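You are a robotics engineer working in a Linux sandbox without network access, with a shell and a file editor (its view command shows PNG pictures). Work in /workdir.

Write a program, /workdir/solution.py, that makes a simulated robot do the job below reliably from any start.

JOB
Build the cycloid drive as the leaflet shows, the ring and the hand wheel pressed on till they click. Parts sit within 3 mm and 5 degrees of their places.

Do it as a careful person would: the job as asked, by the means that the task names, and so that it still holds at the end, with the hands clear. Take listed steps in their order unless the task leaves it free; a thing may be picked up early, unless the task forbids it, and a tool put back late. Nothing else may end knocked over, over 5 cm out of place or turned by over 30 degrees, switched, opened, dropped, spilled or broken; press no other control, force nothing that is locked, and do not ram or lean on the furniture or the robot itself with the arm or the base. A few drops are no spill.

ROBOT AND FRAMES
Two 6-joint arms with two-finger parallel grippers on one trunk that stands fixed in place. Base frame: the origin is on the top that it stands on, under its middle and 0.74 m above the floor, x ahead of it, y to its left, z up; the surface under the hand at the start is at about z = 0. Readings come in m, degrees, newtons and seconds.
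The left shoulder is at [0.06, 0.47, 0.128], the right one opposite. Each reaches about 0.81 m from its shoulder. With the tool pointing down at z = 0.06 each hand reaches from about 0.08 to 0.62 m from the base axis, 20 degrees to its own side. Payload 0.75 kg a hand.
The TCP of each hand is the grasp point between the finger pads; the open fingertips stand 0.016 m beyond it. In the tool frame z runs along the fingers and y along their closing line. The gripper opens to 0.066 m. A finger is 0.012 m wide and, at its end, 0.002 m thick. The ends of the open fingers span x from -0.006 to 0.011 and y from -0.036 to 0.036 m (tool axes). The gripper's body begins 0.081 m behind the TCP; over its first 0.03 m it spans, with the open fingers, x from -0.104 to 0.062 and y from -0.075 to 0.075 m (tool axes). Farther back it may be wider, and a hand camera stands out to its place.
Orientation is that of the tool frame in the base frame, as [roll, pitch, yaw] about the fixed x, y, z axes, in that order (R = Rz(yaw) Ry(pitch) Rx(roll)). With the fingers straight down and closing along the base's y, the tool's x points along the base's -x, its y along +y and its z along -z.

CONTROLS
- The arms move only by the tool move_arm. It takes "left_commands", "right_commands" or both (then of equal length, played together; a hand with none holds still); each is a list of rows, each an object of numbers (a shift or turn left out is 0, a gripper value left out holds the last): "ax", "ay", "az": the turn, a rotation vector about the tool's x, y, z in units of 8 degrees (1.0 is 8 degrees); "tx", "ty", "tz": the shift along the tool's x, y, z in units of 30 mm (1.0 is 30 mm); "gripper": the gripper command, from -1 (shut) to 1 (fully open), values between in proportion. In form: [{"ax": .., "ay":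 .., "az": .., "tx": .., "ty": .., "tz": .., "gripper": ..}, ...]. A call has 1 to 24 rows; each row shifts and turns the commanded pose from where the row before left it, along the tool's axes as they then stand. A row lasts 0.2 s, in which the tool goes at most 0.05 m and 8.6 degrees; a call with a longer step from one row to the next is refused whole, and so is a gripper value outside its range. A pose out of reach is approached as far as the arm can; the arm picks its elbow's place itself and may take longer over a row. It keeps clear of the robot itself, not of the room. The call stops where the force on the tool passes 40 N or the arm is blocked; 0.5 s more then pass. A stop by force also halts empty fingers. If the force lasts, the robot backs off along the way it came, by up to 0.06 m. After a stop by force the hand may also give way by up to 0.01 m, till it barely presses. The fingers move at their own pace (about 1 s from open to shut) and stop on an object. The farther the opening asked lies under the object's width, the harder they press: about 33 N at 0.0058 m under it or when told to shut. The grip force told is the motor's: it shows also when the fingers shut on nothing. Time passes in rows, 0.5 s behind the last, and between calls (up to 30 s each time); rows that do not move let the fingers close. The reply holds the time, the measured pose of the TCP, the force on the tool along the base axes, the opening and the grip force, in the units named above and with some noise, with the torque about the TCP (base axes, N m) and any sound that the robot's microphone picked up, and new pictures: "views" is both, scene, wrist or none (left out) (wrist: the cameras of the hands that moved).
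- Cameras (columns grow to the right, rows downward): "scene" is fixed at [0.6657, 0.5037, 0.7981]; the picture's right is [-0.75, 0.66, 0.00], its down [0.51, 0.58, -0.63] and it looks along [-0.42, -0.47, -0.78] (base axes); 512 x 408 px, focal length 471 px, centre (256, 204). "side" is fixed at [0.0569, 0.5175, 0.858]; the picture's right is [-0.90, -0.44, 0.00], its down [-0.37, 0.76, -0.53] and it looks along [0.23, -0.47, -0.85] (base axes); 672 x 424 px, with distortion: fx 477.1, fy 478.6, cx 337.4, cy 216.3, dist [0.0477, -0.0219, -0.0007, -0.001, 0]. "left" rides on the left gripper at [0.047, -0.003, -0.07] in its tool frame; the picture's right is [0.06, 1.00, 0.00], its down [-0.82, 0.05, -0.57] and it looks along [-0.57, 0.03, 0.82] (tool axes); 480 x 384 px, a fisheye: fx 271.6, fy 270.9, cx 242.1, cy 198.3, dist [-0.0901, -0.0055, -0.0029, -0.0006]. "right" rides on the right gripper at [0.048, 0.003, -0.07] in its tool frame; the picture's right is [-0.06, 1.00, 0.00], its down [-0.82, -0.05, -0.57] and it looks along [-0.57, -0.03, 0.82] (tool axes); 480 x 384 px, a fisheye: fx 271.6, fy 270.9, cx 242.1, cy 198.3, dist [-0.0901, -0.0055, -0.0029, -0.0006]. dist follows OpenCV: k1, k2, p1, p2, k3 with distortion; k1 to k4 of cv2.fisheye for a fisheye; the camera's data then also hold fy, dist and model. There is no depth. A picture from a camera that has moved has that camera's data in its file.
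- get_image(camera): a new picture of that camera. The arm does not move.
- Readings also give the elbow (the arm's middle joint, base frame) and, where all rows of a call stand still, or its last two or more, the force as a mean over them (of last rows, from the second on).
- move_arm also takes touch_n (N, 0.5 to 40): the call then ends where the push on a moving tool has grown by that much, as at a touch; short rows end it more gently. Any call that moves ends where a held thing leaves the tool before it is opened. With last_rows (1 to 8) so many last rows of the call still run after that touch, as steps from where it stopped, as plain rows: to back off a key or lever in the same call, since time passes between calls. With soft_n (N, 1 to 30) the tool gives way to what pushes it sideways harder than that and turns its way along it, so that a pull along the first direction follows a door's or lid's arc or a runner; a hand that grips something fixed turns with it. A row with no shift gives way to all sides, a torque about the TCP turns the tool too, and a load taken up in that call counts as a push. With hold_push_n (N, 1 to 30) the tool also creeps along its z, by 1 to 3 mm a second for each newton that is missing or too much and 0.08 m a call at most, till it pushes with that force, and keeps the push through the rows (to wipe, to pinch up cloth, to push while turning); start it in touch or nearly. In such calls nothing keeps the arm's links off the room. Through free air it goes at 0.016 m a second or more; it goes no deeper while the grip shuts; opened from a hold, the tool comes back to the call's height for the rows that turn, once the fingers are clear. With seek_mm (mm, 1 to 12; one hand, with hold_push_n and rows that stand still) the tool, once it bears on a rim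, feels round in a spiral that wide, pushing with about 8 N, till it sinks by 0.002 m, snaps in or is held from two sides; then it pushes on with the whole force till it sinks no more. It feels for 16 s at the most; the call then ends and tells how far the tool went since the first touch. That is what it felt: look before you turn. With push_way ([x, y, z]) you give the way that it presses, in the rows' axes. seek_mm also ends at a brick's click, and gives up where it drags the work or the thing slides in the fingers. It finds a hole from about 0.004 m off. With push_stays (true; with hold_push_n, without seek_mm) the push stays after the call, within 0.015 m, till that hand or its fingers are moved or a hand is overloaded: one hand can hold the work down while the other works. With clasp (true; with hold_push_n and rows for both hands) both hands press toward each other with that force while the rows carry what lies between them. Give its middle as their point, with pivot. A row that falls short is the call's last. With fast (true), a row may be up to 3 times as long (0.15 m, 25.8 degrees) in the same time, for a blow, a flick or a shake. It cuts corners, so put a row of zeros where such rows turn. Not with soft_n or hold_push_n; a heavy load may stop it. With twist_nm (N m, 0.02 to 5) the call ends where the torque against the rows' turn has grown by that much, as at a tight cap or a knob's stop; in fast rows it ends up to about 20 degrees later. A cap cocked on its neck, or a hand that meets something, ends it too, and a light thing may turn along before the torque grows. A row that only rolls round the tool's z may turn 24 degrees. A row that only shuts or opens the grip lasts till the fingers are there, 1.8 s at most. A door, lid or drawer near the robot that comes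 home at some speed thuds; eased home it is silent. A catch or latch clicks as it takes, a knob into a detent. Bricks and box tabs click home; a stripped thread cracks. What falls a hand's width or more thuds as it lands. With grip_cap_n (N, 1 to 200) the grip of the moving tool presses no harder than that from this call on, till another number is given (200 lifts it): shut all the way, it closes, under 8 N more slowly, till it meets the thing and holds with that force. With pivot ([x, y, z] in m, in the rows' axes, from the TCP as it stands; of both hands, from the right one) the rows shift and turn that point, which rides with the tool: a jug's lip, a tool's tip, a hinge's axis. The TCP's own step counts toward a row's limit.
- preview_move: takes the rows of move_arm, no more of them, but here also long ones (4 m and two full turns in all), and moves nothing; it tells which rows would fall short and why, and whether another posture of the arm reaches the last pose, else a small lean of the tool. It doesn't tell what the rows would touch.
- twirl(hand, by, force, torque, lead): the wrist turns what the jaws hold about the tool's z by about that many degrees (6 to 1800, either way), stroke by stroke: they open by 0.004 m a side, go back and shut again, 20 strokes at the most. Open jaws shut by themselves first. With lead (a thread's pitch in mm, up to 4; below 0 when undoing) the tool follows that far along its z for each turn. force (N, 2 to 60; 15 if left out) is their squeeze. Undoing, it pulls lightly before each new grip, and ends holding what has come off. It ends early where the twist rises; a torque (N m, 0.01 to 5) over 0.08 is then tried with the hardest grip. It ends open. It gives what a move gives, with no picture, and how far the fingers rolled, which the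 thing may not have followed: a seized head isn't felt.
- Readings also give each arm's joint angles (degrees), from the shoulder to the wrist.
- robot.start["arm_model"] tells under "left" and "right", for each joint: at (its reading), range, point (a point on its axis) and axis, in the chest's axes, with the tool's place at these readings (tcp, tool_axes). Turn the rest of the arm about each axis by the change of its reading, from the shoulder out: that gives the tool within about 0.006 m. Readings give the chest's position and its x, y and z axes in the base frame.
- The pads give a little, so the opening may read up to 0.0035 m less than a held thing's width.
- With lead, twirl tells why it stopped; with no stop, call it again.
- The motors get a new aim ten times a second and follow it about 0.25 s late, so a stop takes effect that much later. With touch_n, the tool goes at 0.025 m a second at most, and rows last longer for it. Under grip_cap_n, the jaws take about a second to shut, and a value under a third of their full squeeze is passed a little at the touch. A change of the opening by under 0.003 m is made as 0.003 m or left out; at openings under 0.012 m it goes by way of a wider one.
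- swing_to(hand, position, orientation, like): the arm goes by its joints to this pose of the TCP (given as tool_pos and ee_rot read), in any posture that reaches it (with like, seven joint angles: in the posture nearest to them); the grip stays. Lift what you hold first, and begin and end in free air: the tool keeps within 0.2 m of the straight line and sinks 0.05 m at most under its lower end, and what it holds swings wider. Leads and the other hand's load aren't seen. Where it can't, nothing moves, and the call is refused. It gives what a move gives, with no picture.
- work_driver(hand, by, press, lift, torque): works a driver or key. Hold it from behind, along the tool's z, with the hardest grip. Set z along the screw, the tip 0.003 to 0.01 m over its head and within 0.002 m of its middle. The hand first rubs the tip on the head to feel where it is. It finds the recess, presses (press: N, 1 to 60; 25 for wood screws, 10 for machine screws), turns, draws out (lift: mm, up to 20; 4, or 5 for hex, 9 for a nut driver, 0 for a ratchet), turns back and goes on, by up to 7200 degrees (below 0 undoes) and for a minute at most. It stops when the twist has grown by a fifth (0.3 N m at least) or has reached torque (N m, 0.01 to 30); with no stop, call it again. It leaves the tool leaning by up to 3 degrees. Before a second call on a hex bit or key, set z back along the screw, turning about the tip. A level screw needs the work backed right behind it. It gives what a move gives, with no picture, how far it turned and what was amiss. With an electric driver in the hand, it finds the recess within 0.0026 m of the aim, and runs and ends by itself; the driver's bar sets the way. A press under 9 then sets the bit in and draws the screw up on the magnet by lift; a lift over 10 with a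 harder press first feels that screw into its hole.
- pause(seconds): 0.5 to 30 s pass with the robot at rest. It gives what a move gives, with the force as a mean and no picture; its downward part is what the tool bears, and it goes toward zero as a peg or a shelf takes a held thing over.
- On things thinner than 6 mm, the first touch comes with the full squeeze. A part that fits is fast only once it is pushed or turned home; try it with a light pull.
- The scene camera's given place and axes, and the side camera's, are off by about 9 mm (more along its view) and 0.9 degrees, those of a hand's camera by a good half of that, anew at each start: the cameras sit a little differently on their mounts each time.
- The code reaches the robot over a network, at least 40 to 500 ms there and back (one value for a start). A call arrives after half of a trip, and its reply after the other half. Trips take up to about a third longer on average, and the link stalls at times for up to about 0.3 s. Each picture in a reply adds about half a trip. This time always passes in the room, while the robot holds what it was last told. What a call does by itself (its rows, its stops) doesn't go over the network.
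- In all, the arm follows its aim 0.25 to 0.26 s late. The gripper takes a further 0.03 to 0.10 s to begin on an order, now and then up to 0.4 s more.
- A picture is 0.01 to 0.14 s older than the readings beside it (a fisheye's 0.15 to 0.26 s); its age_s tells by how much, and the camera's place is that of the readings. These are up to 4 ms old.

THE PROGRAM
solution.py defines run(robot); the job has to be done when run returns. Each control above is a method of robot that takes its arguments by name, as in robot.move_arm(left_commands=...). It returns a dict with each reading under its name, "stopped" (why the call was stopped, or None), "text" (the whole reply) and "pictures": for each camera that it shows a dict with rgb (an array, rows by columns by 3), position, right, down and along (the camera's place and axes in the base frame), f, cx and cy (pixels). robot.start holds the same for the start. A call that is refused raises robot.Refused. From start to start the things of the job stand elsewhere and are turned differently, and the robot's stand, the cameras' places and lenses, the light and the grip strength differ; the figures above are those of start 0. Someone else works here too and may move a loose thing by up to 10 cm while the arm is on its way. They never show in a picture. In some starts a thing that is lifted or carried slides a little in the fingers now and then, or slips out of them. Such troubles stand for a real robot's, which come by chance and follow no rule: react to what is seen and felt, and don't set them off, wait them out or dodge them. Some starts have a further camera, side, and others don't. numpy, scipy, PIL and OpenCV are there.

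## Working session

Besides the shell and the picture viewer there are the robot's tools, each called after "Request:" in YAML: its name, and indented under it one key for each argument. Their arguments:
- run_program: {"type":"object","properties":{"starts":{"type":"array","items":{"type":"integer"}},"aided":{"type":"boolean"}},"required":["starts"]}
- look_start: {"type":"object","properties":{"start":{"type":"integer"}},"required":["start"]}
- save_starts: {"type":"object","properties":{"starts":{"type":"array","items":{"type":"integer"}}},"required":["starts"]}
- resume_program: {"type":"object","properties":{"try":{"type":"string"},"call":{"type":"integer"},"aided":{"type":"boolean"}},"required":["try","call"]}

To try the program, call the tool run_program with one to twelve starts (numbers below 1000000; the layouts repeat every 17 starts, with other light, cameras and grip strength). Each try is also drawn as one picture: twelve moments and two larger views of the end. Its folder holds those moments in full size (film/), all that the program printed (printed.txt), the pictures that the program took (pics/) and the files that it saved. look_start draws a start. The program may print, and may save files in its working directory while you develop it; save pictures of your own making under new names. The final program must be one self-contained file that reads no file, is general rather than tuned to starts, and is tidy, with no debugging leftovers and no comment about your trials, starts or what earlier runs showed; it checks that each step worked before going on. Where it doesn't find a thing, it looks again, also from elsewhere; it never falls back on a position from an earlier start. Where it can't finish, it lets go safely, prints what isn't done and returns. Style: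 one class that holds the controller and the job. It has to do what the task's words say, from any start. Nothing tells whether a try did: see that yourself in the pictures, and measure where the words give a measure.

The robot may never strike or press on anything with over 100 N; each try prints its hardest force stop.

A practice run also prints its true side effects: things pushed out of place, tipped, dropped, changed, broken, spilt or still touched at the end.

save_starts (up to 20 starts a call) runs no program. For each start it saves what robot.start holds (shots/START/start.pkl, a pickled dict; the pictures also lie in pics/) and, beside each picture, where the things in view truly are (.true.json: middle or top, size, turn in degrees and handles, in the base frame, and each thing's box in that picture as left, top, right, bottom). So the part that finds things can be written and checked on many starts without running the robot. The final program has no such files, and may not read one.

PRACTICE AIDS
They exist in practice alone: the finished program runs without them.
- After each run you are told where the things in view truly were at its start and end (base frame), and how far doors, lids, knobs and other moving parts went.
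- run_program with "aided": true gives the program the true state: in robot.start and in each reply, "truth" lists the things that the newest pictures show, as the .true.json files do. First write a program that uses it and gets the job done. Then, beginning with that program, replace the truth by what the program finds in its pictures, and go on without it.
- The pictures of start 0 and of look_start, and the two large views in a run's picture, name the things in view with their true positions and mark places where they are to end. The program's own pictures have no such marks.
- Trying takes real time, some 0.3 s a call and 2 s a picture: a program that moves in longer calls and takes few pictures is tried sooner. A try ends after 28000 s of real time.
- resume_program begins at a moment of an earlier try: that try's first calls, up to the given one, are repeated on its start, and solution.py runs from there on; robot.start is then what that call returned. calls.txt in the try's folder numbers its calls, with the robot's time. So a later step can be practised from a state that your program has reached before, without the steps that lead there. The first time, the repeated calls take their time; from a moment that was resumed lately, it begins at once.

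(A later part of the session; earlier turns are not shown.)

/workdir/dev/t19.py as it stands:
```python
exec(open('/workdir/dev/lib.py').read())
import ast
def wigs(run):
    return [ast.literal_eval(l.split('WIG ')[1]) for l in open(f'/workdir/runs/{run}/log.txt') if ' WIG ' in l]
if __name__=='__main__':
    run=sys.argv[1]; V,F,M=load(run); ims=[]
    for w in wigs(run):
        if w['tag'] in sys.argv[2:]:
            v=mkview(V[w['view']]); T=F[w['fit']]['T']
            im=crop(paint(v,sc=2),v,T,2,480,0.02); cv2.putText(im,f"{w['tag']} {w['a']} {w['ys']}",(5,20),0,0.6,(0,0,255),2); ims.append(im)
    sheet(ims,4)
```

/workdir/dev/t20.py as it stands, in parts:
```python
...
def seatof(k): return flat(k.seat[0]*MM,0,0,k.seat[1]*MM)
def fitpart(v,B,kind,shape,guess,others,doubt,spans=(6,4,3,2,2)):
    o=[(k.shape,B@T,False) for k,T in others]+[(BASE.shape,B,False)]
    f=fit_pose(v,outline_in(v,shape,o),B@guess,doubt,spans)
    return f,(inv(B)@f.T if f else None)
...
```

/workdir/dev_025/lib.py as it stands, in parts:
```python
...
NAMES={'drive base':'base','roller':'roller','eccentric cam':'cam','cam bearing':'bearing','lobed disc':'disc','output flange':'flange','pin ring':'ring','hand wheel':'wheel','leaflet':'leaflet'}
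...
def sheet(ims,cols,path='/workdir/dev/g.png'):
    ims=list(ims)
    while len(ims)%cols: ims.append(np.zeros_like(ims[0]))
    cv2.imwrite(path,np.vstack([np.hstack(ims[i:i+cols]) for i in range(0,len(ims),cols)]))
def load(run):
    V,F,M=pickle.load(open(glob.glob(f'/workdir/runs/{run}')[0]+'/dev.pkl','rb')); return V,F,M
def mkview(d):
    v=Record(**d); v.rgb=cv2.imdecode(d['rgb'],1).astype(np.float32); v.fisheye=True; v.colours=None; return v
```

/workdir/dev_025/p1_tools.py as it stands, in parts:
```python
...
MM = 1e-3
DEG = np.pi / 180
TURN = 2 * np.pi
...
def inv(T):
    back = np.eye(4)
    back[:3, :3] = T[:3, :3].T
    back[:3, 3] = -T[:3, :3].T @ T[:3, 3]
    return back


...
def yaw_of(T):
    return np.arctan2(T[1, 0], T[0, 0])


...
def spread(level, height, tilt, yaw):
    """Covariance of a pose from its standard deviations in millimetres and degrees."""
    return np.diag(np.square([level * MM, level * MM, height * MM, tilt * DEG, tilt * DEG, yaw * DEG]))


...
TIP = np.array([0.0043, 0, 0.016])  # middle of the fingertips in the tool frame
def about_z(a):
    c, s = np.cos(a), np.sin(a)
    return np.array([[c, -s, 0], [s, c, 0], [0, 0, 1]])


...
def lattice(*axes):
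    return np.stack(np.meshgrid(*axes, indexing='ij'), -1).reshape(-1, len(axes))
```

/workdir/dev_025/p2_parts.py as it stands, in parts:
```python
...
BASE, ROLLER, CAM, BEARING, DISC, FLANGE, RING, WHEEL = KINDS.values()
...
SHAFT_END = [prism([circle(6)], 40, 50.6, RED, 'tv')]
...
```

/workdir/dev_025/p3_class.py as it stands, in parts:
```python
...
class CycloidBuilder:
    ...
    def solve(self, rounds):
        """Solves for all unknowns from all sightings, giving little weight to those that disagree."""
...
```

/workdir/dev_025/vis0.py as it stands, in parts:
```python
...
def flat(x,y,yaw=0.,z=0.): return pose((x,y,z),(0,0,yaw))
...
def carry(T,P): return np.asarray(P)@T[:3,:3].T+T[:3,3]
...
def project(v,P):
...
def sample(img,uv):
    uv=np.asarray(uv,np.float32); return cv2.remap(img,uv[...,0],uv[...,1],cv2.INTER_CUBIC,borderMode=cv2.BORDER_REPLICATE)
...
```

```bash
cd /workdir; cat > dev/t21.py <<'E'
exec(open('/workdir/dev/t19.py').read().split("if __name__")[0])
out=pickle.load(open('dev/t20.pkl','rb'))
for run,ws in out.items():
    V,F,M=load(run); print(run); prev=0
    for w in ws:
        if w['tag'].endswith('s'): prev=0; continue
        d=V[w['view']]; B=F[w['fit']]['T']; TB=d['mount']@B     # base in tool frame
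        toolinB=inv(TB)
        # hand axis: the line through TIP along tool z, at height 15
        p=carry(toolinB,TIP); z=toolinB[:3,2]; p15=p+z*(0.018-p[2])/z[2]
        th=w['ys'][0]*DEG; R=about_z(-th)[:2,:2]
        dd=w['D'][:2,3]
        dirn=np.sign(w['a']-prev); prev=w['a']
        print(w['tag'],'%4d %+d'%(w['a'],dirn),'roll %6.1f'%(yaw_of(toolinB)/DEG-w['ys'][0]),'tip',(R@p[:2]*1e3).round(2),'p15',(R@p15[:2]*1e3).round(2),'d-e',(R@dd*1e3-[3.5,0]).round(2),'|%.2f|'%np.linalg.norm(R@dd*1e3-[3.5,0]),'ring',(R@w['R'][:2,3]*1e3).round(2))
E
python3 dev/t21.py
```

```text
032_start147
w0    0 +0 roll  -47.3 tip [ 0.33 -0.12] p15 [ 0.33 -0.11] d-e [-0.51 -0.39] |0.64| ring [ 0.11 -0.13]
w0   30 +1 roll  -47.9 tip [ 0.14 -0.09] p15 [0.22 0.01] d-e [-0.35 -0.48] |0.59| ring [-0.12 -0.19]
w0  -30 -1 roll  -47.3 tip [0.24 0.07] p15 [ 0.17 -0.  ] d-e [-0.15  0.29] |0.33| ring [ 0.01 -0.02]
w0    0 +1 roll  -47.2 tip [ 0.2  -0.27] p15 [ 0.19 -0.24] d-e [-0.63 -0.47] |0.79| ring [ 0.11 -0.12]
w1    0 +0 roll  -46.9 tip [-0.25  0.75] p15 [-0.23  0.74] d-e [-0.45 -0.33] |0.56| ring [ 0.13 -0.1 ]
w1  -30 -1 roll  -46.9 tip [-0.55  0.87] p15 [-0.51  0.84] d-e [-0.36  0.39] |0.53| ring [0.01 0.  ]
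w1  -60 -1 roll  -47.2 tip [-0.48  0.65] p15 [-0.49  0.71] d-e [-0.21  0.45] |0.50| ring [ 0.08 -0.  ]
w1   60 +1 roll  -46.6 tip [-0.51  0.5 ] p15 [-0.49  0.47] d-e [-0.43 -0.4 ] |0.59| ring [-0.12 -0.18]
w1    0 -1 roll  -47.1 tip [-0.66  1.26] p15 [-0.62  1.15] d-e [-0.61  0.9 ] |1.09| ring [0.01 0.  ]
w2    0 +0 roll  -47.1 tip [ 0.11 -0.35] p15 [ 0.13 -0.37] d-e [-0.58  0.86] |1.03| ring [ 0.07 -0.04]
w2  -25 -1 roll  -47.0 tip [ 0.06 -0.31] p15 [ 0.11 -0.3 ] d-e [-0.6   0.96] |1.13| ring [0.03 0.03]
w2    0 +1 roll  -47.0 tip [ 0.19 -0.33] p15 [ 0.19 -0.35] d-e [-0.78 -0.1 ] |0.79| ring [ 0.16 -0.11]
w3    0 +0 roll  -47.0 tip [ 0.13 -0.19] p15 [ 0.11 -0.24] d-e [-0.76 -0.07] |0.77| ring [ 0.06 -0.05]
w3   25 +1 roll  -47.1 tip [ 0.01 -0.18] p15 [ 0.07 -0.22] d-e [-0.55 -0.34] |0.65| ring [-0.05 -0.09]
w3    0 -1 roll  -47.1 tip [ 0.44 -0.05] p15 [ 0.33 -0.15] d-e [-0.85  0.83] |1.19| ring [ 0.12 -0.11]
w4    0 +0 roll  -47.9 tip [-0.34  0.75] p15 [-0.29  0.76] d-e [-0.74  0.78] |1.07| ring [ 0.13 -0.1 ]
w4  -15 -1 roll  -48.0 tip [-0.49  0.8 ] p15 [-0.5   0.82] d-e [-0.8   0.83] |1.15| ring [0.17 0.07]
w4    0 +1 roll  -47.9 tip [-0.53  0.6 ] p15 [-0.44  0.67] d-e [-0.83 -0.03] |0.83| ring [ 0.1  -0.12]
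w5    0 +0 roll  -48.1 tip [0.05 0.24] p15 [0.13 0.18] d-e [-0.85  0.02] |0.85| ring [ 0.08 -0.1 ]
w5   15 +1 roll  -48.2 tip [0.03 0.49] p15 [0.12 0.44] d-e [-0.54 -0.14] |0.56| ring [ 0.03 -0.01]
w5    0 -1 roll  -48.1 tip [0.14 0.4 ] p15 [0.19 0.36] d-e [-0.8   0.65] |1.03| ring [ 0.14 -0.11]
032_start150
w0    0 +0 roll -133.0 tip [ 0.34 -0.47] p15 [ 0.31 -0.72] d-e [ 0.3  -0.28] |0.42| ring [-0.07  0.03]
w0   30 +1 roll -133.0 tip [ 0.14 -0.52] p15 [ 0.13 -0.82] d-e [-0.17 -0.51] |0.54| ring [-0.03  0.1 ]
w0  -30 -1 roll -133.0 tip [ 0.49 -0.27] p15 [ 0.33 -0.51] d-e [-0.14  0.45] |0.47| ring [-0.03  0.02]
w0    0 +1 roll -133.8 tip [ 0.23 -0.53] p15 [ 0.18 -0.72] d-e [-0.23 -0.16] |0.28| ring [-0.06  0.04]
w1    0 +0 roll -133.2 tip [-0.48 -0.33] p15 [-0.53 -0.52] d-e [-0.23 -0.09] |0.25| ring [-0.07  0.04]
w1  -30 -1 roll -133.3 tip [-0.19 -0.72] p15 [-0.35 -0.84] d-e [-0.15  0.24] |0.29| ring [-0.06 -0.02]
w1  -60 -1 roll  227.0 tip [-0.34 -0.73] p15 [-0.46 -0.88] d-e [-0.1   0.32] |0.34| ring [-0.09 -0.  ]
w1   60 +1 roll -133.2 tip [-0.55  0.11] p15 [-0.63 -0.37] d-e [-0.32 -0.17] |0.37| ring [0.01 0.08]
w1    0 -1 roll -133.9 tip [-0.23 -0.46] p15 [-0.31 -0.69] d-e [-0.08  0.38] |0.39| ring [-0.08  0.08]
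w2    0 +0 roll -133.9 tip [ 0.3  -0.44] p15 [ 0.25 -0.41] d-e [-0.1   0.31] |0.33| ring [-0.07  0.05]
w2  -25 -1 roll -133.9 tip [ 0.28 -0.48] p15 [ 0.22 -0.34] d-e [-0.18  0.46] |0.49| ring [-0.08  0.  ]
w2    0 +1 roll -133.9 tip [ 0.   -0.48] p15 [ 0.02 -0.49] d-e [-0.27 -0.71] |0.76| ring [-0.07  0.03]
w3    0 +0 roll -131.8 tip [-0.51  0.31] p15 [-0.6   0.37] d-e [-0.19 -0.43] |0.47| ring [-0.06  0.02]
w3   25 +1 roll -131.6 tip [-0.34 -0.1 ] p15 [-0.39 -0.08] d-e [-0.33 -0.7 ] |0.77| ring [-0.13  0.09]
w3    0 -1 roll -131.6 tip [-0.21 -0.29] p15 [-0.37 -0.11] d-e [-0.26  0.4 ] |0.47| ring [-0.06  0.02]
w4    0 +0 roll -132.1 tip [0.65 0.25] p15 [0.68 0.13] d-e [-0.24  0.39] |0.45| ring [-0.08  0.04]
w4  -15 -1 roll -131.9 tip [0.71 0.31] p15 [0.66 0.26] d-e [-0.11  0.59] |0.60| ring [-0.05  0.01]
w4    0 +1 roll -132.0 tip [0.24 0.24] p15 [0.29 0.11] d-e [-0.15 -0.15] |0.21| ring [-0.05  0.03]
w5    0 +0 roll -132.0 tip [0.01 0.82] p15 [0.16 0.87] d-e [-0.22 -0.16] |0.27| ring [-0.11  0.04]
w5   15 +1 roll -131.9 tip [0.43 0.65] p15 [0.66 0.62] d-e [-0.11 -0.58] |0.59| ring [-0.06  0.06]
w5    0 -1 roll -131.9 tip [0.12 0.49] p15 [0.24 0.53] d-e [-0.13  0.5 ] |0.51| ring [-0.11  0.03]
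032_start155
w0    0 +0 roll  176.9 tip [0.08 0.2 ] p15 [-0.03  0.2 ] d-e [0.24 0.18] |0.30| ring [-0.03 -0.21]
w0   30 +1 roll -182.3 tip [ 0.17 -0.05] p15 [ 0.12 -0.1 ] d-e [-0.14 -0.59] |0.61| ring [-0.08 -0.12]
w0  -30 -1 roll  176.8 tip [0.02 0.28] p15 [-0.15  0.23] d-e [-0.05  0.61] |0.61| ring [-0.03 -0.07]
w0    0 +1 roll  176.9 tip [ 0.04 -0.21] p15 [-0.14 -0.22] d-e [-0.05 -0.78] |0.78| ring [-0.01 -0.14]
w1    0 +0 roll -183.0 tip [0.03 0.13] p15 [-0.04  0.2 ] d-e [ 0.08 -0.72] |0.73| ring [-0.04 -0.17]
w1  -30 -1 roll  177.2 tip [-0.14  0.21] p15 [-0.17  0.37] d-e [-0.12  0.55] |0.56| ring [-0.09 -0.09]
w1  -60 -1 roll  177.2 tip [-0.07  0.26] p15 [-0.18  0.33] d-e [-0.24  0.63] |0.67| ring [-0.04 -0.07]
w1   60 +1 roll -182.2 tip [0.44 0.06] p15 [0.29 0.03] d-e [-0.06 -0.58] |0.59| ring [-0.14 -0.11]
w1    0 -1 roll -182.9 tip [0.19 0.16] p15 [0.07 0.26] d-e [0.05 0.66] |0.66| ring [-0.05 -0.17]
w2    0 +0 roll -182.9 tip [0.05 0.26] p15 [-0.06  0.29] d-e [0.07 0.53] |0.53| ring [-0.03 -0.22]
w2  -25 -1 roll  177.1 tip [-0.08  0.36] p15 [-0.12  0.39] d-e [-0.1   0.59] |0.60| ring [-0.04 -0.05]
w2    0 +1 roll -182.8 tip [-0.02  0.06] p15 [-0.21  0.08] d-e [ 0.09 -0.48] |0.49| ring [-0.01 -0.14]
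w3    0 +0 roll  176.8 tip [ 0.48 -0.32] p15 [ 0.53 -0.25] d-e [-0.02 -0.51] |0.51| ring [-0.02 -0.16]
w3   25 +1 roll -183.1 tip [ 0.38 -0.43] p15 [ 0.53 -0.35] d-e [-0.27 -0.97] |1.01| ring [-0.06 -0.12]
w3    0 -1 roll  176.6 tip [ 0.99 -0.1 ] p15 [0.98 0.  ] d-e [0.02 0.03] |0.04| ring [-0.   -0.15]
w4    0 +0 roll  176.8 tip [-0.26 -0.06] p15 [-0.39 -0.  ] d-e [ 0.07 -0.03] |0.08| ring [-0.04 -0.19]
w4  -15 -1 roll  176.9 tip [-0.3   0.28] p15 [-0.43  0.35] d-e [-0.05  0.72] |0.72| ring [-0.02 -0.1 ]
w4    0 +1 roll  176.7 tip [-0.58 -0.19] p15 [-0.72 -0.11] d-e [-0.1  -0.23] |0.26| ring [-0.02 -0.2 ]
w5    0 +0 roll  177.0 tip [0.1  0.31] p15 [0.1  0.37] d-e [-0.14 -0.26] |0.29| ring [-0.06 -0.21]
w5   15 +1 roll -183.1 tip [ 0.21 -0.05] p15 [0.26 0.02] d-e [-0.17 -0.69] |0.71| ring [-0.01 -0.16]
w5    0 -1 roll  176.9 tip [-0.01  0.19] p15 [-0.05  0.25] d-e [-0.08  0.09] |0.13| ring [-0.06 -0.15]
032_start207
w0    0 +0 roll -119.0 tip [0.28 0.48] p15 [0.15 0.43] d-e [0.42 0.67] |0.79| ring [0.   0.01]
w0   30 +1 roll -118.8 tip [0.13 0.48] p15 [-0.    0.46] d-e [-0.32 -0.29] |0.43| ring [ 0.   -0.01]
w0  -30 -1 roll -119.0 tip [0.17 0.7 ] p15 [-0.03  0.68] d-e [-0.58  0.94] |1.10| ring [-0.02  0.07]
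w0    0 +1 roll -119.0 tip [-0.11  0.39] p15 [-0.16  0.26] d-e [-0.34 -0.48] |0.59| ring [-0.03 -0.  ]
w1    0 +0 roll -119.1 tip [0.37 0.02] p15 [0.35 0.01] d-e [-0.38 -0.43] |0.58| ring [-0.1 -0. ]
w1  -30 -1 roll -119.1 tip [0.24 0.37] p15 [0.14 0.37] d-e [-0.43  0.72] |0.84| ring [0.   0.07]
w1  -60 -1 roll  240.8 tip [0.15 0.68] p15 [0.13 0.54] d-e [-0.46  0.9 ] |1.01| ring [-0.02  0.08]
w1   60 +1 roll -119.0 tip [0.1  0.57] p15 [0.08 0.48] d-e [-0.35 -0.39] |0.53| ring [0.11 0.06]
w1    0 -1 roll -119.1 tip [0.65 0.24] p15 [0.6  0.24] d-e [-0.02  0.66] |0.66| ring [0.05 0.06]
w2    0 +0 roll -118.9 tip [ 0.08 -0.11] p15 [ 0.03 -0.19] d-e [-0.03  0.59] |0.59| ring [-0.03  0.05]
w2  -25 -1 roll -118.9 tip [-0.02  0.24] p15 [-0.09  0.22] d-e [-0.35  0.89] |0.95| ring [-0.05  0.09]
w2    0 +1 roll -118.9 tip [-0.34  0.17] p15 [-0.4  -0.01] d-e [-0.18 -0.33] |0.38| ring [-0.    0.05]
w3    0 +0 roll -119.0 tip [-0.04 -0.31] p15 [-0.08 -0.31] d-e [-0.22 -0.3 ] |0.38| ring [-0.08  0.  ]
w3   25 +1 roll -119.0 tip [-0.26  0.17] p15 [-0.3   0.18] d-e [-0.24 -0.21] |0.32| ring [0.06 0.01]
w3    0 -1 roll -119.0 tip [-0.29 -0.03] p15 [-0.42 -0.05] d-e [-0.4   0.76] |0.86| ring [ 0.01 -0.02]
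w4    0 +0 roll -118.8 tip [-0.68 -0.54] p15 [-0.71 -0.73] d-e [-0.43  0.73] |0.85| ring [0.02 0.04]
w4  -15 -1 roll -118.7 tip [-0.73 -0.46] p15 [-0.71 -0.59] d-e [-0.62  0.74] |0.96| ring [-0.    0.04]
w4    0 +1 roll -118.8 tip [-0.76 -0.43] p15 [-0.72 -0.64] d-e [-0.65  0.2 ] |0.68| ring [-0.01  0.09]
w5    0 +0 roll -119.1 tip [-0.34 -0.47] p15 [-0.4  -0.56] d-e [-0.63  0.19] |0.66| ring [-0.04  0.08]
w5   15 +1 roll -119.1 tip [-0.3  -0.34] p15 [-0.35 -0.44] d-e [-0.45 -0.24] |0.51| ring [0.12 0.05]
w5    0 -1 roll -119.0 tip [-0.35 -0.16] p15 [-0.43 -0.24] d-e [-0.54  0.5 ] |0.73| ring [0.03 0.08]
```

```bash
cd /workdir; cat > dev/t22.py <<'E'
exec(open('/workdir/dev/t20.py').read().split("if __name__=='__main__':\n  out")[0])
ims=[]
for run in ['032_start147','032_start150','032_start207']:
    V,F,M=load(run)
    ws=wigs(run)
    for w in ws[:6]:
        v=mkview(V[w['view']]); B=F[w['fit']]['T']
        g=np.linspace(-9,9,300)*MM; P=lattice(g,g,[0.0515]).reshape(300,300,3)
        im=sample(v.rgb,project(v,carry(B,P)),cv2.INTER_CUBIC)
        r=im[...,0]; m=np.median(r[120:180,120:180])
        im=np.clip((r-m)*6+128,0,255).astype(np.uint8); ims.append(np.dstack([im]*3))
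sheet(ims,6)
E
python3 dev/t22.py
```

```text
(no output)
```

View /workdir/dev/g.png

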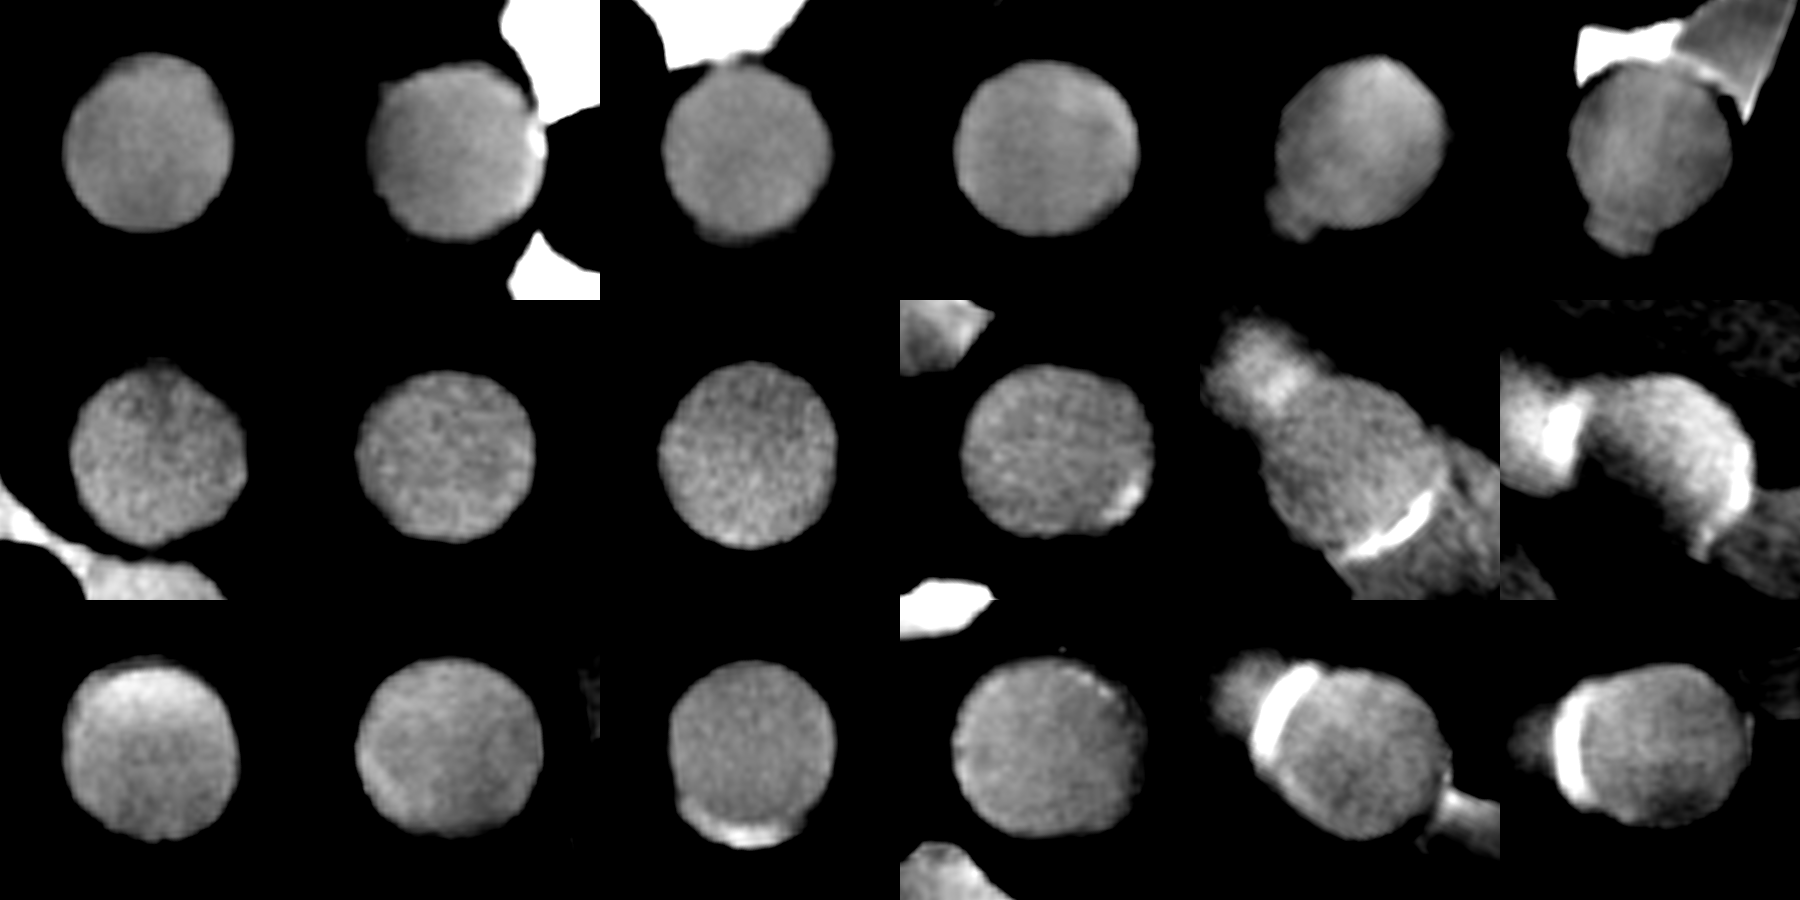

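```bash
cd /workdir; cat > dev/t23.py <<'E'
exec(open('/workdir/dev/t20.py').read().split("if __name__=='__main__':\n  out")[0])
def rim(v,B,z=0.0515):
    a=np.arange(180)*TURN/180; r=np.arange(3.8,8.0,0.05)*MM; c=np.zeros(2)
    for it in range(3):
        P=np.stack([c[0]+np.outer(np.cos(a),r),c[1]+np.outer(np.sin(a),r),np.full((len(a),len(r)),z)],-1)
        im=sample(v.rgb,project(v,carry(B,P)),cv2.INTER_CUBIC)
        p=im@np.array([1,-.4,-.4]); p=cv2.GaussianBlur(p.astype(np.float32),(0,0),sigmaX=2.5,sigmaY=0.6)
        g=p[:,:-2]-p[:,2:]; k=g.argmax(1).clip(1,g.shape[1]-2); i=np.arange(len(a))
        fr=0.5*(g[i,k-1]-g[i,k+1])/np.minimum(g[i,k-1]-2*g[i,k]+g[i,k+1],-1e-6)
        R=r[1]+(k+fr.clip(-1,1))*0.05*MM; W=g[i,k]
        A=np.c_[np.ones(len(a)),np.cos(a),np.sin(a)]; w=W.clip(0)
        s=np.linalg.lstsq(A*w[:,None],R*w,rcond=None)[0]; c=c+s[1:]
    return a,R,W
if __name__=='__main__':
  for run in ['032_start147','032_start150','032_start155','032_start207']:
    V,F,M=load(run); acc=[]
    for w in wigs(run):
        if not w['tag'].endswith('s'): continue
        v=mkview(V[w['view']]); B=F[w['fit']]['T']
        a,R,W=rim(v,B); ww=(W/W.max())**2
        A=np.stack([f(k*a) for k in range(5) for f in (np.cos,np.sin)],1); res=R-A@np.linalg.lstsq(A*ww[:,None]**.5,R*ww**.5,rcond=None)[0]
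        res=res.clip(-0.25*MM,0.25*MM)
        acc.append([2*(ww*res*np.exp(-1j*k*(a-w['ys'][0]*DEG))).sum()/ww.sum()*1e6 for k in range(6,34)])
    acc=np.array(acc); print(run,len(acc)); print(' '.join('%d:%.0f'%(k,abs(m)) for k,m in zip(range(6,34),acc.mean(0)))); print('  sd',acc.std(0).round(0))
E
python3 dev/t23.py
```

```text
032_start147 28
6:16 7:4 8:10 9:9 10:4 11:3 12:4 13:5 14:3 15:3 16:4 17:2 18:1 19:3 20:1 21:3 22:1 23:2 24:4 25:1 26:1 27:5 28:1 29:2 30:2 31:2 32:2 33:1
  sd [47. 51. 26. 29. 32. 19. 22. 16. 12. 17. 14. 12. 15. 11. 11. 11. 13. 11. 13. 11. 11. 10. 12. 11. 13. 11. 10. 10.]
032_start150 28
6:17 7:11 8:5 9:7 10:7 11:4 12:5 13:4 14:2 15:4 16:2 17:3 18:6 19:2 20:1 21:1 22:2 23:3 24:3 25:3 26:3 27:1 28:4 29:2 30:3 31:3 32:1 33:3
  sd [45. 33. 23. 29. 27. 19. 19. 21. 21. 18. 16. 15. 17. 14. 16. 12. 14. 16. 14. 13. 15. 14. 14. 13. 14. 12. 11. 12.]
032_start155 28
6:20 7:6 8:19 9:4 10:23 11:7 12:9 13:8 14:10 15:4 16:9 17:8 18:5 19:5 20:2 21:5 22:3 23:2 24:3 25:7 26:4 27:3 28:3 29:2 30:3 31:5 32:3 33:5
  sd [52. 85. 40. 40. 51. 37. 31. 31. 25. 22. 27. 27. 20. 19. 21. 21. 23. 23. 22. 18. 18. 18. 15. 15. 14. 16. 18. 17.]
032_start207 28
6:8 7:8 8:6 9:6 10:3 11:4 12:4 13:2 14:5 15:4 16:1 17:0 18:2 19:3 20:4 21:2 22:2 23:2 24:4 25:5 26:2 27:2 28:3 29:2 30:3 31:1 32:1 33:2
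  sd [36. 31. 25. 24. 23. 19. 21. 17. 14. 16. 13. 13. 12. 13. 11. 13. 11.  9. 12. 12. 10. 12.  9. 10. 10. 10.  9. 10.]
```

```bash
cd /workdir; cat > dev/t24.py <<'E'
exec(open('/workdir/dev/t19.py').read().split("if __name__")[0])
out=pickle.load(open('dev/t20.pkl','rb'))
for run,ws in out.items():
    print(run)
    for tag in ['s']+['w%ds'%i for i in range(6)]:
        g=[w for w in ws if w['tag']==tag]
        if not g: continue
        d=np.mean([w['D'][:2,3] for w in g],0)*1e3; s=np.mean([w['S'][:2,3] for w in g],0)*1e3; r=np.mean([w['R'][:2,3] for w in g],0)*1e3; f=np.mean([w['FL'][:2,3] for w in g],0)*1e3
        th=g[0]['ys'][0]*DEG; e=3.5*np.array([np.cos(th),np.sin(th)])
        held=[w for w in ws if w['tag']==tag[:-1]]
        print('%-4s'%tag,len(g),g[0]['ys'],'d',d.round(2),'s',s.round(2),'ring',r.round(2),'fl-s',(f-s).round(2),'d-s-e',(d-s-e).round(2),'|%.2f|'%np.linalg.norm(d-s-e),'held-d',(held[-1]['D'][:2,3]*1e3-d).round(2) if held else '')
E
python3 dev/t24.py
```

```text
032_start147
s    4 (2, 1, 1) d [ 3.21 -0.5 ] s [ 0.13 -0.31] ring [ 0.07 -0.06] fl-s [0.29 0.16] d-s-e [-0.43 -0.32] |0.53| held-d 
w0s  4 (2, 5, 2) d [ 3.14 -0.62] s [ 0.05 -0.32] ring [ 0.1  -0.09] fl-s [ 0.14 -0.27] d-s-e [-0.41 -0.42] |0.59| held-d [-0.26  0.24]
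w1s  4 (2, -8, -5) d [3.09 0.7 ] s [-0.    0.14] ring [ 0.07 -0.11] fl-s [0.14 0.47] d-s-e [-0.41  0.44] |0.60| held-d [-0.23  0.31]
w2s  4 (2, 2, -1) d [ 2.99 -0.25] s [ 0.02 -0.  ] ring [ 0.08 -0.11] fl-s [ 0.12 -0.05] d-s-e [-0.53 -0.37] |0.65| held-d [-0.27  0.25]
w3s  4 (3, -4, -1) d [2.99 0.67] s [0.01 0.11] ring [ 0.09 -0.12] fl-s [0.26 0.26] d-s-e [-0.51  0.37] |0.64| held-d [-0.37  0.26]
w4s  4 (3, 2, -2) d [ 2.93 -0.14] s [-0.03  0.02] ring [ 0.09 -0.11] fl-s [ 0.31 -0.15] d-s-e [-0.54 -0.34] |0.64| held-d [-0.26  0.25]
w5s  4 (3, -4, -1) d [2.98 0.51] s [-0.04  0.14] ring [ 0.08 -0.11] fl-s [0.07 0.36] d-s-e [-0.48  0.18] |0.52| held-d [-0.31  0.28]
032_start150
s    4 (-1, 3, 0) d [ 3.53 -0.46] s [0.11 0.15] ring [-0.1   0.07] fl-s [ 0.15 -0.26] d-s-e [-0.08 -0.55] |0.55| held-d 
w0s  4 (-1, 6, 2) d [ 3.05 -0.29] s [ 0.07 -0.07] ring [-0.11  0.11] fl-s [ 0.4  -0.14] d-s-e [-0.52 -0.15] |0.54| held-d [0.22 0.07]
w1s  4 (-1, -6, -3) d [3.17 0.29] s [-0.11  0.03] ring [-0.12  0.11] fl-s [0.33 0.25] d-s-e [-0.22  0.32] |0.38| held-d [0.25 0.03]
w2s  4 (-2, 3, 0) d [ 2.99 -0.79] s [-0.21 -0.13] ring [-0.09  0.08] fl-s [ 0.06 -0.45] d-s-e [-0.3  -0.54] |0.62| held-d [0.23 0.03]
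w3s  4 (-3, -2, 0) d [3.09 0.17] s [-0.25 -0.01] ring [-0.07  0.06] fl-s [ 0.39 -0.09] d-s-e [-0.16  0.37] |0.40| held-d [0.17 0.06]
w4s  4 (-3, 3, 0) d [ 3.08 -0.35] s [-0.34  0.07] ring [-0.06  0.07] fl-s [ 0.16 -0.32] d-s-e [-0.07 -0.24] |0.25| held-d [0.26 0.02]
w5s  4 (-3, 0, 1) d [3.23 0.15] s [-0.1 -0.2] ring [-0.11  0.09] fl-s [ 0.17 -0.21] d-s-e [-0.16  0.54] |0.56| held-d [0.17 0.17]
032_start155
s    4 (2, -4, -4) d [3.5  0.41] s [-0.06 -0.37] ring [ 0.01 -0.1 ] fl-s [-0.08  0.16] d-s-e [0.06 0.66] |0.66| held-d 
w0s  4 (3, 3, 0) d [ 3.31 -0.56] s [-0.09 -0.2 ] ring [ 0.03 -0.12] fl-s [ 0.3  -0.11] d-s-e [-0.09 -0.55] |0.55| held-d [ 0.17 -0.03]
w1s  4 (3, -9, -6) d [3.2  0.84] s [-0.02  0.07] ring [ 0.03 -0.1 ] fl-s [0.39 0.61] d-s-e [-0.27  0.59] |0.65| held-d [ 0.3 -0. ]
w2s  4 (3, 2, -1) d [ 3.37 -0.31] s [-0.09 -0.19] ring [ 0.03 -0.11] fl-s [0.38 0.13] d-s-e [-0.03 -0.3 ] |0.31| held-d [0.24 0.02]
w3s  4 (3, -3, 0) d [3.28 0.24] s [ 0.03 -0.08] ring [-0.02 -0.09] fl-s [0.26 0.51] d-s-e [-0.25  0.14] |0.29| held-d [ 0.24 -0.03]
w4s  4 (3, 2, -1) d [3.18 0.01] s [-0.19 -0.11] ring [ 0.05 -0.08] fl-s [0.39 0.1 ] d-s-e [-0.12 -0.07] |0.14| held-d [ 0.22 -0.06]
w5s  4 (3, -3, 0) d [3.14 0.34] s [-0.19  0.05] ring [-0.01 -0.08] fl-s [0.39 0.42] d-s-e [-0.17  0.11] |0.20| held-d [ 0.26 -0.07]
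032_start207
s    4 (0, 0, 0) d [3.76 0.49] s [-0.    0.17] ring [0.   0.05] fl-s [-0.07  0.03] d-s-e [0.27 0.31] |0.41| held-d 
w0s  4 (-1, 3, 0) d [ 2.98 -0.59] s [-0.23 -0.04] ring [0.02 0.09] fl-s [ 0.23 -0.03] d-s-e [-0.28 -0.49] |0.57| held-d [0.17 0.06]
w1s  4 (-1, -6, -4) d [3.31 0.51] s [ 0.16 -0.05] ring [-0.02  0.1 ] fl-s [0.2  0.29] d-s-e [-0.35  0.63] |0.72| held-d [0.18 0.09]
w2s  4 (-1, 3, 0) d [ 3.17 -0.51] s [-0.19  0.07] ring [0.06 0.08] fl-s [ 0.24 -0.2 ] d-s-e [-0.14 -0.52] |0.53| held-d [0.14 0.12]
w3s  4 (-1, -2, 0) d [2.95 0.6 ] s [-0.21 -0.03] ring [0.04 0.07] fl-s [ 0.3  -0.02] d-s-e [-0.33  0.7 ] |0.77| held-d [0.16 0.1 ]
w4s  4 (-1, 4, 0) d [2.75 0.09] s [-0.13  0.01] ring [0.02 0.08] fl-s [ 0.24 -0.12] d-s-e [-0.63  0.14] |0.64| held-d [0.1  0.05]
w5s  4 (0, -3, 0) d [2.82 0.35] s [-0.17  0.24] ring [0.03 0.07] fl-s [ 0.36 -0.02] d-s-e [-0.51  0.11] |0.52| held-d [0.15 0.1 ]
```

```bash
cd /workdir; cat > dev/t25.py <<'E'
exec(open('/workdir/dev/lib.py').read())
import os
for run in sorted(glob.glob('runs/0[123]*_start*')):
    if not os.path.exists(run+'/dev.pkl'): continue
    try: V,F,M=pickle.load(open(run+'/dev.pkl','rb'))
    except Exception: continue
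    last=None
    for i,v in enumerate(V):
        t={NAMES.get(x['name']):x for x in v.get('truth') or []}
        if 'base' not in t: continue
        b=t['base']; on=lambda n:n in t and np.hypot(*(np.array(t[n]['centre'][:2])-b['centre'][:2]))<0.012
        rel=lambda n,p:round((t[n]['yaw']-b['yaw']+p/2)%p-p/2) if on(n) else None
        now=(np.array(b['centre'][:2]),b['yaw'],rel('cam',360),rel('disc',60),rel('flange',120))
        if last and np.linalg.norm(now[0]-last[0])>0.012: print(run[5:],i,'moved %.0f'%(np.linalg.norm(now[0]-last[0])*1e3),'turn',now[1]-last[1],'before',last[2:],'after',now[2:])
        last=now
E
python3 dev/t25.py
```

```text
019_start102 17 moved 30 turn -1.0 before (None, None, None) after (None, None, None)
019_start114 17 moved 30 turn 0.0 before (None, None, None) after (None, None, None)
023_start138 16 moved 64 turn -3.0 before (None, None, None) after (None, None, None)
023_start144 17 moved 81 turn 0.0 before (None, None, None) after (None, None, None)
032_start147 21 moved 87 turn -1.0 before (None, None, None) after (None, None, None)
032_start155 21 moved 70 turn -5.0 before (None, None, None) after (None, None, None)
```

```bash
cd /workdir; cat dev/ed.py dev/full.py dev/build.py; cat > dev/t26.py <<'E'
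exec(open('/workdir/dev/t20.py').read().split("if __name__=='__main__':\n  out")[0])
# estimators on the released views, with the flange at its nominal seat as occluder
res={}
for run in ['032_start147','032_start150','032_start155','032_start207']:
    V,F,M=load(run); G={}
    for w in wigs(run):
        if w['tag'] not in('w0s','w1s','w2s','w3s'): continue
        v=mkview(V[w['view']]); B=F[w['fit']]['T']
        fd,D=fitpart(v,B,DISC,DISC.shape,seatof(DISC),[(RING,seatof(RING)),(FLANGE,seatof(FLANGE))],spread(1.5,.1,.1,5),(7,5,3,2,2))
        fs,S=fitpart(v,B,CAM,SHAFT_END,flat(),[],spread(1,.05,.05,.1),(5,3,2,2))
        u=inv(B)[:2,3]; u/=np.linalg.norm(u)
        G.setdefault(w['tag'],[]).append(np.r_[(D[:2,3]-S[:2,3])*1e3,u,w['ys'][0],fd.share,fs.share,len(fs.good)])
    for tag,g in G.items():
        g=np.array(g); print(run[-3:],tag,'y',g[:,1].round(2),'x',g[:,0].round(2),'ux',g[:,2].round(1),'sh',g[:,5].round(2),g[:,6].round(2),g[:,7])
    res[run]=G
def est(g,along):
    H=np.zeros((2,2));b=np.zeros(2)
    for r in g:
        u=r[2:4]; W=np.eye(2)-(1-along)*np.outer(u,u); H+=W; b+=W@r[:2]
    return np.linalg.solve(H,b)
for along in (1,.5,.2,.02):
    e=[];e2=[]
    for G in res.values():
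        for a,b in(('w0s','w1s'),('w2s','w3s')):
            p,q=est(G[a],along),est(G[b],along); t=(G[a][0][4]+G[b][0][4])/2
            e.append((p[1]+q[1])/2/3.5/DEG-t); e2.append((np.arctan2(p[1],p[0])+np.arctan2(q[1],q[0]))/2/DEG-t)
    print(along,np.round(e,1),'%.2f'%np.sqrt(np.mean(np.square(e))),np.round(e2,1),'%.2f'%np.sqrt(np.mean(np.square(e2))))
E
python3 dev/t26.py
```

```text
P1,P2,P3,P4=('/workdir/dev/p1_tools.py','/workdir/dev/p2_parts.py','/workdir/dev/p3_class.py','/workdir/dev/p4_job.py')
H='/workdir/dev/hooks.py'
def sub(path,old,new):
    s=open(path).read(); assert s.count(old)==1,(path,old[:60],s.count(old)); open(path,'w').write(s.replace(old,new))
def between(path,a,b,new):
    s=open(path).read(); assert s.count(a)==1,(a,s.count(a)); i=s.index(a); j=s.index(b,i) if b else len(s); open(path,'w').write(s[:i]+new+s[j:])
def experiment(d):
    d.run(); d.report()
import sys,zlib,base64,glob
src=''.join(open(f).read() for f in sorted(glob.glob('/workdir/dev/p[0-9]_*.py')))
if len(sys.argv)>1:
    state=base64.b64encode(zlib.compress(open(sys.argv[2],'rb').read())).decode() if len(sys.argv)>2 else ''
    src+=open('/workdir/dev/hooks.py').read()+f'STATE={state!r}\n'+open(sys.argv[1]).read()
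compile(src,'solution.py','exec'); open('/workdir/solution.py','w').write(src); print(len(src.split('\n')),'lines')
147 w0s y [-0.38 -0.48 -0.33 -0.02] x [2.86 3.08 3.29 3.09] ux [-1.  0.  1. -0.] sh [0.92 0.81 0.85 0.85] [0.96 0.96 1.   0.96] [25. 25. 25. 25.]
147 w1s y [0.43 0.46 0.52 0.84] x [2.86 3.15 3.31 3.05] ux [-1.  0.  1. -0.] sh [0.85 0.7  0.79 0.83] [0.96 1.   0.96 0.92] [25. 25. 25. 25.]
147 w2s y [-0.34 -0.32 -0.32 -0.01] x [2.81 2.98 3.08 3.04] ux [-1.  0.  1. -0.] sh [0.94 0.77 0.88 0.9 ] [0.96 1.   1.   1.  ] [25. 25. 25. 25.]
147 w3s y [0.51 0.31 0.54 0.87] x [2.71 3.06 3.14 3.01] ux [-1.  0.  1. -0.] sh [0.88 0.72 0.81 0.86] [0.96 0.96 1.   0.92] [25. 25. 25. 25.]
150 w0s y [-0.28 -0.38 -0.21  0.01] x [2.87 2.95 3.18 2.94] ux [-1.  -0.1  1.   0.1] sh [0.8  0.85 0.85 0.72] [0.96 1.   1.   1.  ] [26. 26. 26. 26.]
150 w1s y [0.15 0.09 0.33 0.46] x [3.21 3.26 3.52 3.13] ux [-1.  -0.2  1.   0.1] sh [0.81 0.84 0.84 0.76] [1.   0.96 1.   1.  ] [26. 26. 26. 26.]
150 w2s y [-0.64 -0.69 -0.65 -0.66] x [3.05 3.2  3.45 3.11] ux [-1.  -0.1  1.   0.2] sh [0.84 0.86 0.83 0.79] [1.   0.96 1.   1.  ] [26. 26. 26. 26.]
150 w3s y [0.19 0.05 0.18 0.32] x [3.26 3.21 3.64 3.25] ux [-1.  -0.1  1.   0.2] sh [0.82 0.84 0.85 0.79] [1.   0.96 0.96 1.  ] [26. 26. 25. 26.]
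155 w0s y [-0.45 -0.88 -0.46  0.34] x [3.42 3.44 3.46 3.33] ux [-1.  -0.1  1.  -0. ] sh [0.86 0.81 0.82 0.81] [1.   1.   0.96 1.  ] [25. 25. 25. 25.]
155 w1s y [0.68 0.24 0.63 1.59] x [3.12 3.22 3.29 3.23] ux [-1.  -0.1  1.  -0. ] sh [0.78 0.75 0.81 0.81] [1.   1.   1.   0.88] [25. 25. 25. 25.]
155 w2s y [-0.25 -0.76 -0.21  0.72] x [3.44 3.39 3.57 3.45] ux [-1.  -0.1  1.  -0. ] sh [0.79 0.83 0.83 0.81] [0.92 0.96 1.   0.96] [25. 25. 25. 25.]
155 w3s y [ 0.09 -0.2   0.2   1.24] x [3.19 3.2  3.31 3.29] ux [-1.  -0.1  1.  -0. ] sh [0.83 0.78 0.82 0.79] [0.96 1.   1.   0.88] [25. 25. 25. 25.]
207 w0s y [-0.69 -0.75 -0.5  -0.29] x [3.11 3.2  3.45 3.1 ] ux [-1.   0.1  1.  -0.1] sh [0.8  0.9  0.83 0.81] [1. 1. 1. 1.] [26. 26. 26. 26.]
207 w1s y [0.44 0.36 0.68 0.75] x [3.02 3.12 3.36 3.11] ux [-1.   0.1  1.  -0.1] sh [0.77 0.88 0.81 0.72] [1. 1. 1. 1.] [26. 25. 26. 26.]
207 w2s y [-0.63 -0.78 -0.53 -0.37] x [3.31 3.39 3.56 3.2 ] ux [-1.   0.1  1.  -0.1] sh [0.82 0.9  0.83 0.75] [1. 1. 1. 1.] [26. 26. 26. 26.]
207 w3s y [0.56 0.3  0.73 0.97] x [3.11 3.2  3.34 3.01] ux [-1.   0.1  1.  -0.1] sh [0.82 0.92 0.86 0.76] [1.   1.   1.   0.96] [26. 26. 26. 26.]
1 [ 0.1  0.   1.4 -1.4  0.4 -1.3  1.   1.5] 1.06 [ 0.4  0.4  1.2 -1.8  0.8 -1.1  1.1  1.8] 1.19
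0.5 [-0.2 -0.3  1.3 -1.2 -0.2 -2.1  0.8  1.4] 1.14 [-0.1  0.   1.2 -1.6  0.2 -1.9  0.9  1.8] 1.20
0.2 [-0.6 -0.6  1.3 -1.  -0.8 -2.9  0.6  1.3] 1.34 [-0.5 -0.3  1.1 -1.4 -0.5 -2.8  0.7  1.7] 1.35
0.02 [-0.9 -0.8  1.3 -0.9 -1.4 -3.6  0.5  1.3] 1.59 [-0.8 -0.6  1.1 -1.2 -1.1 -3.5  0.5  1.6] 1.58
```

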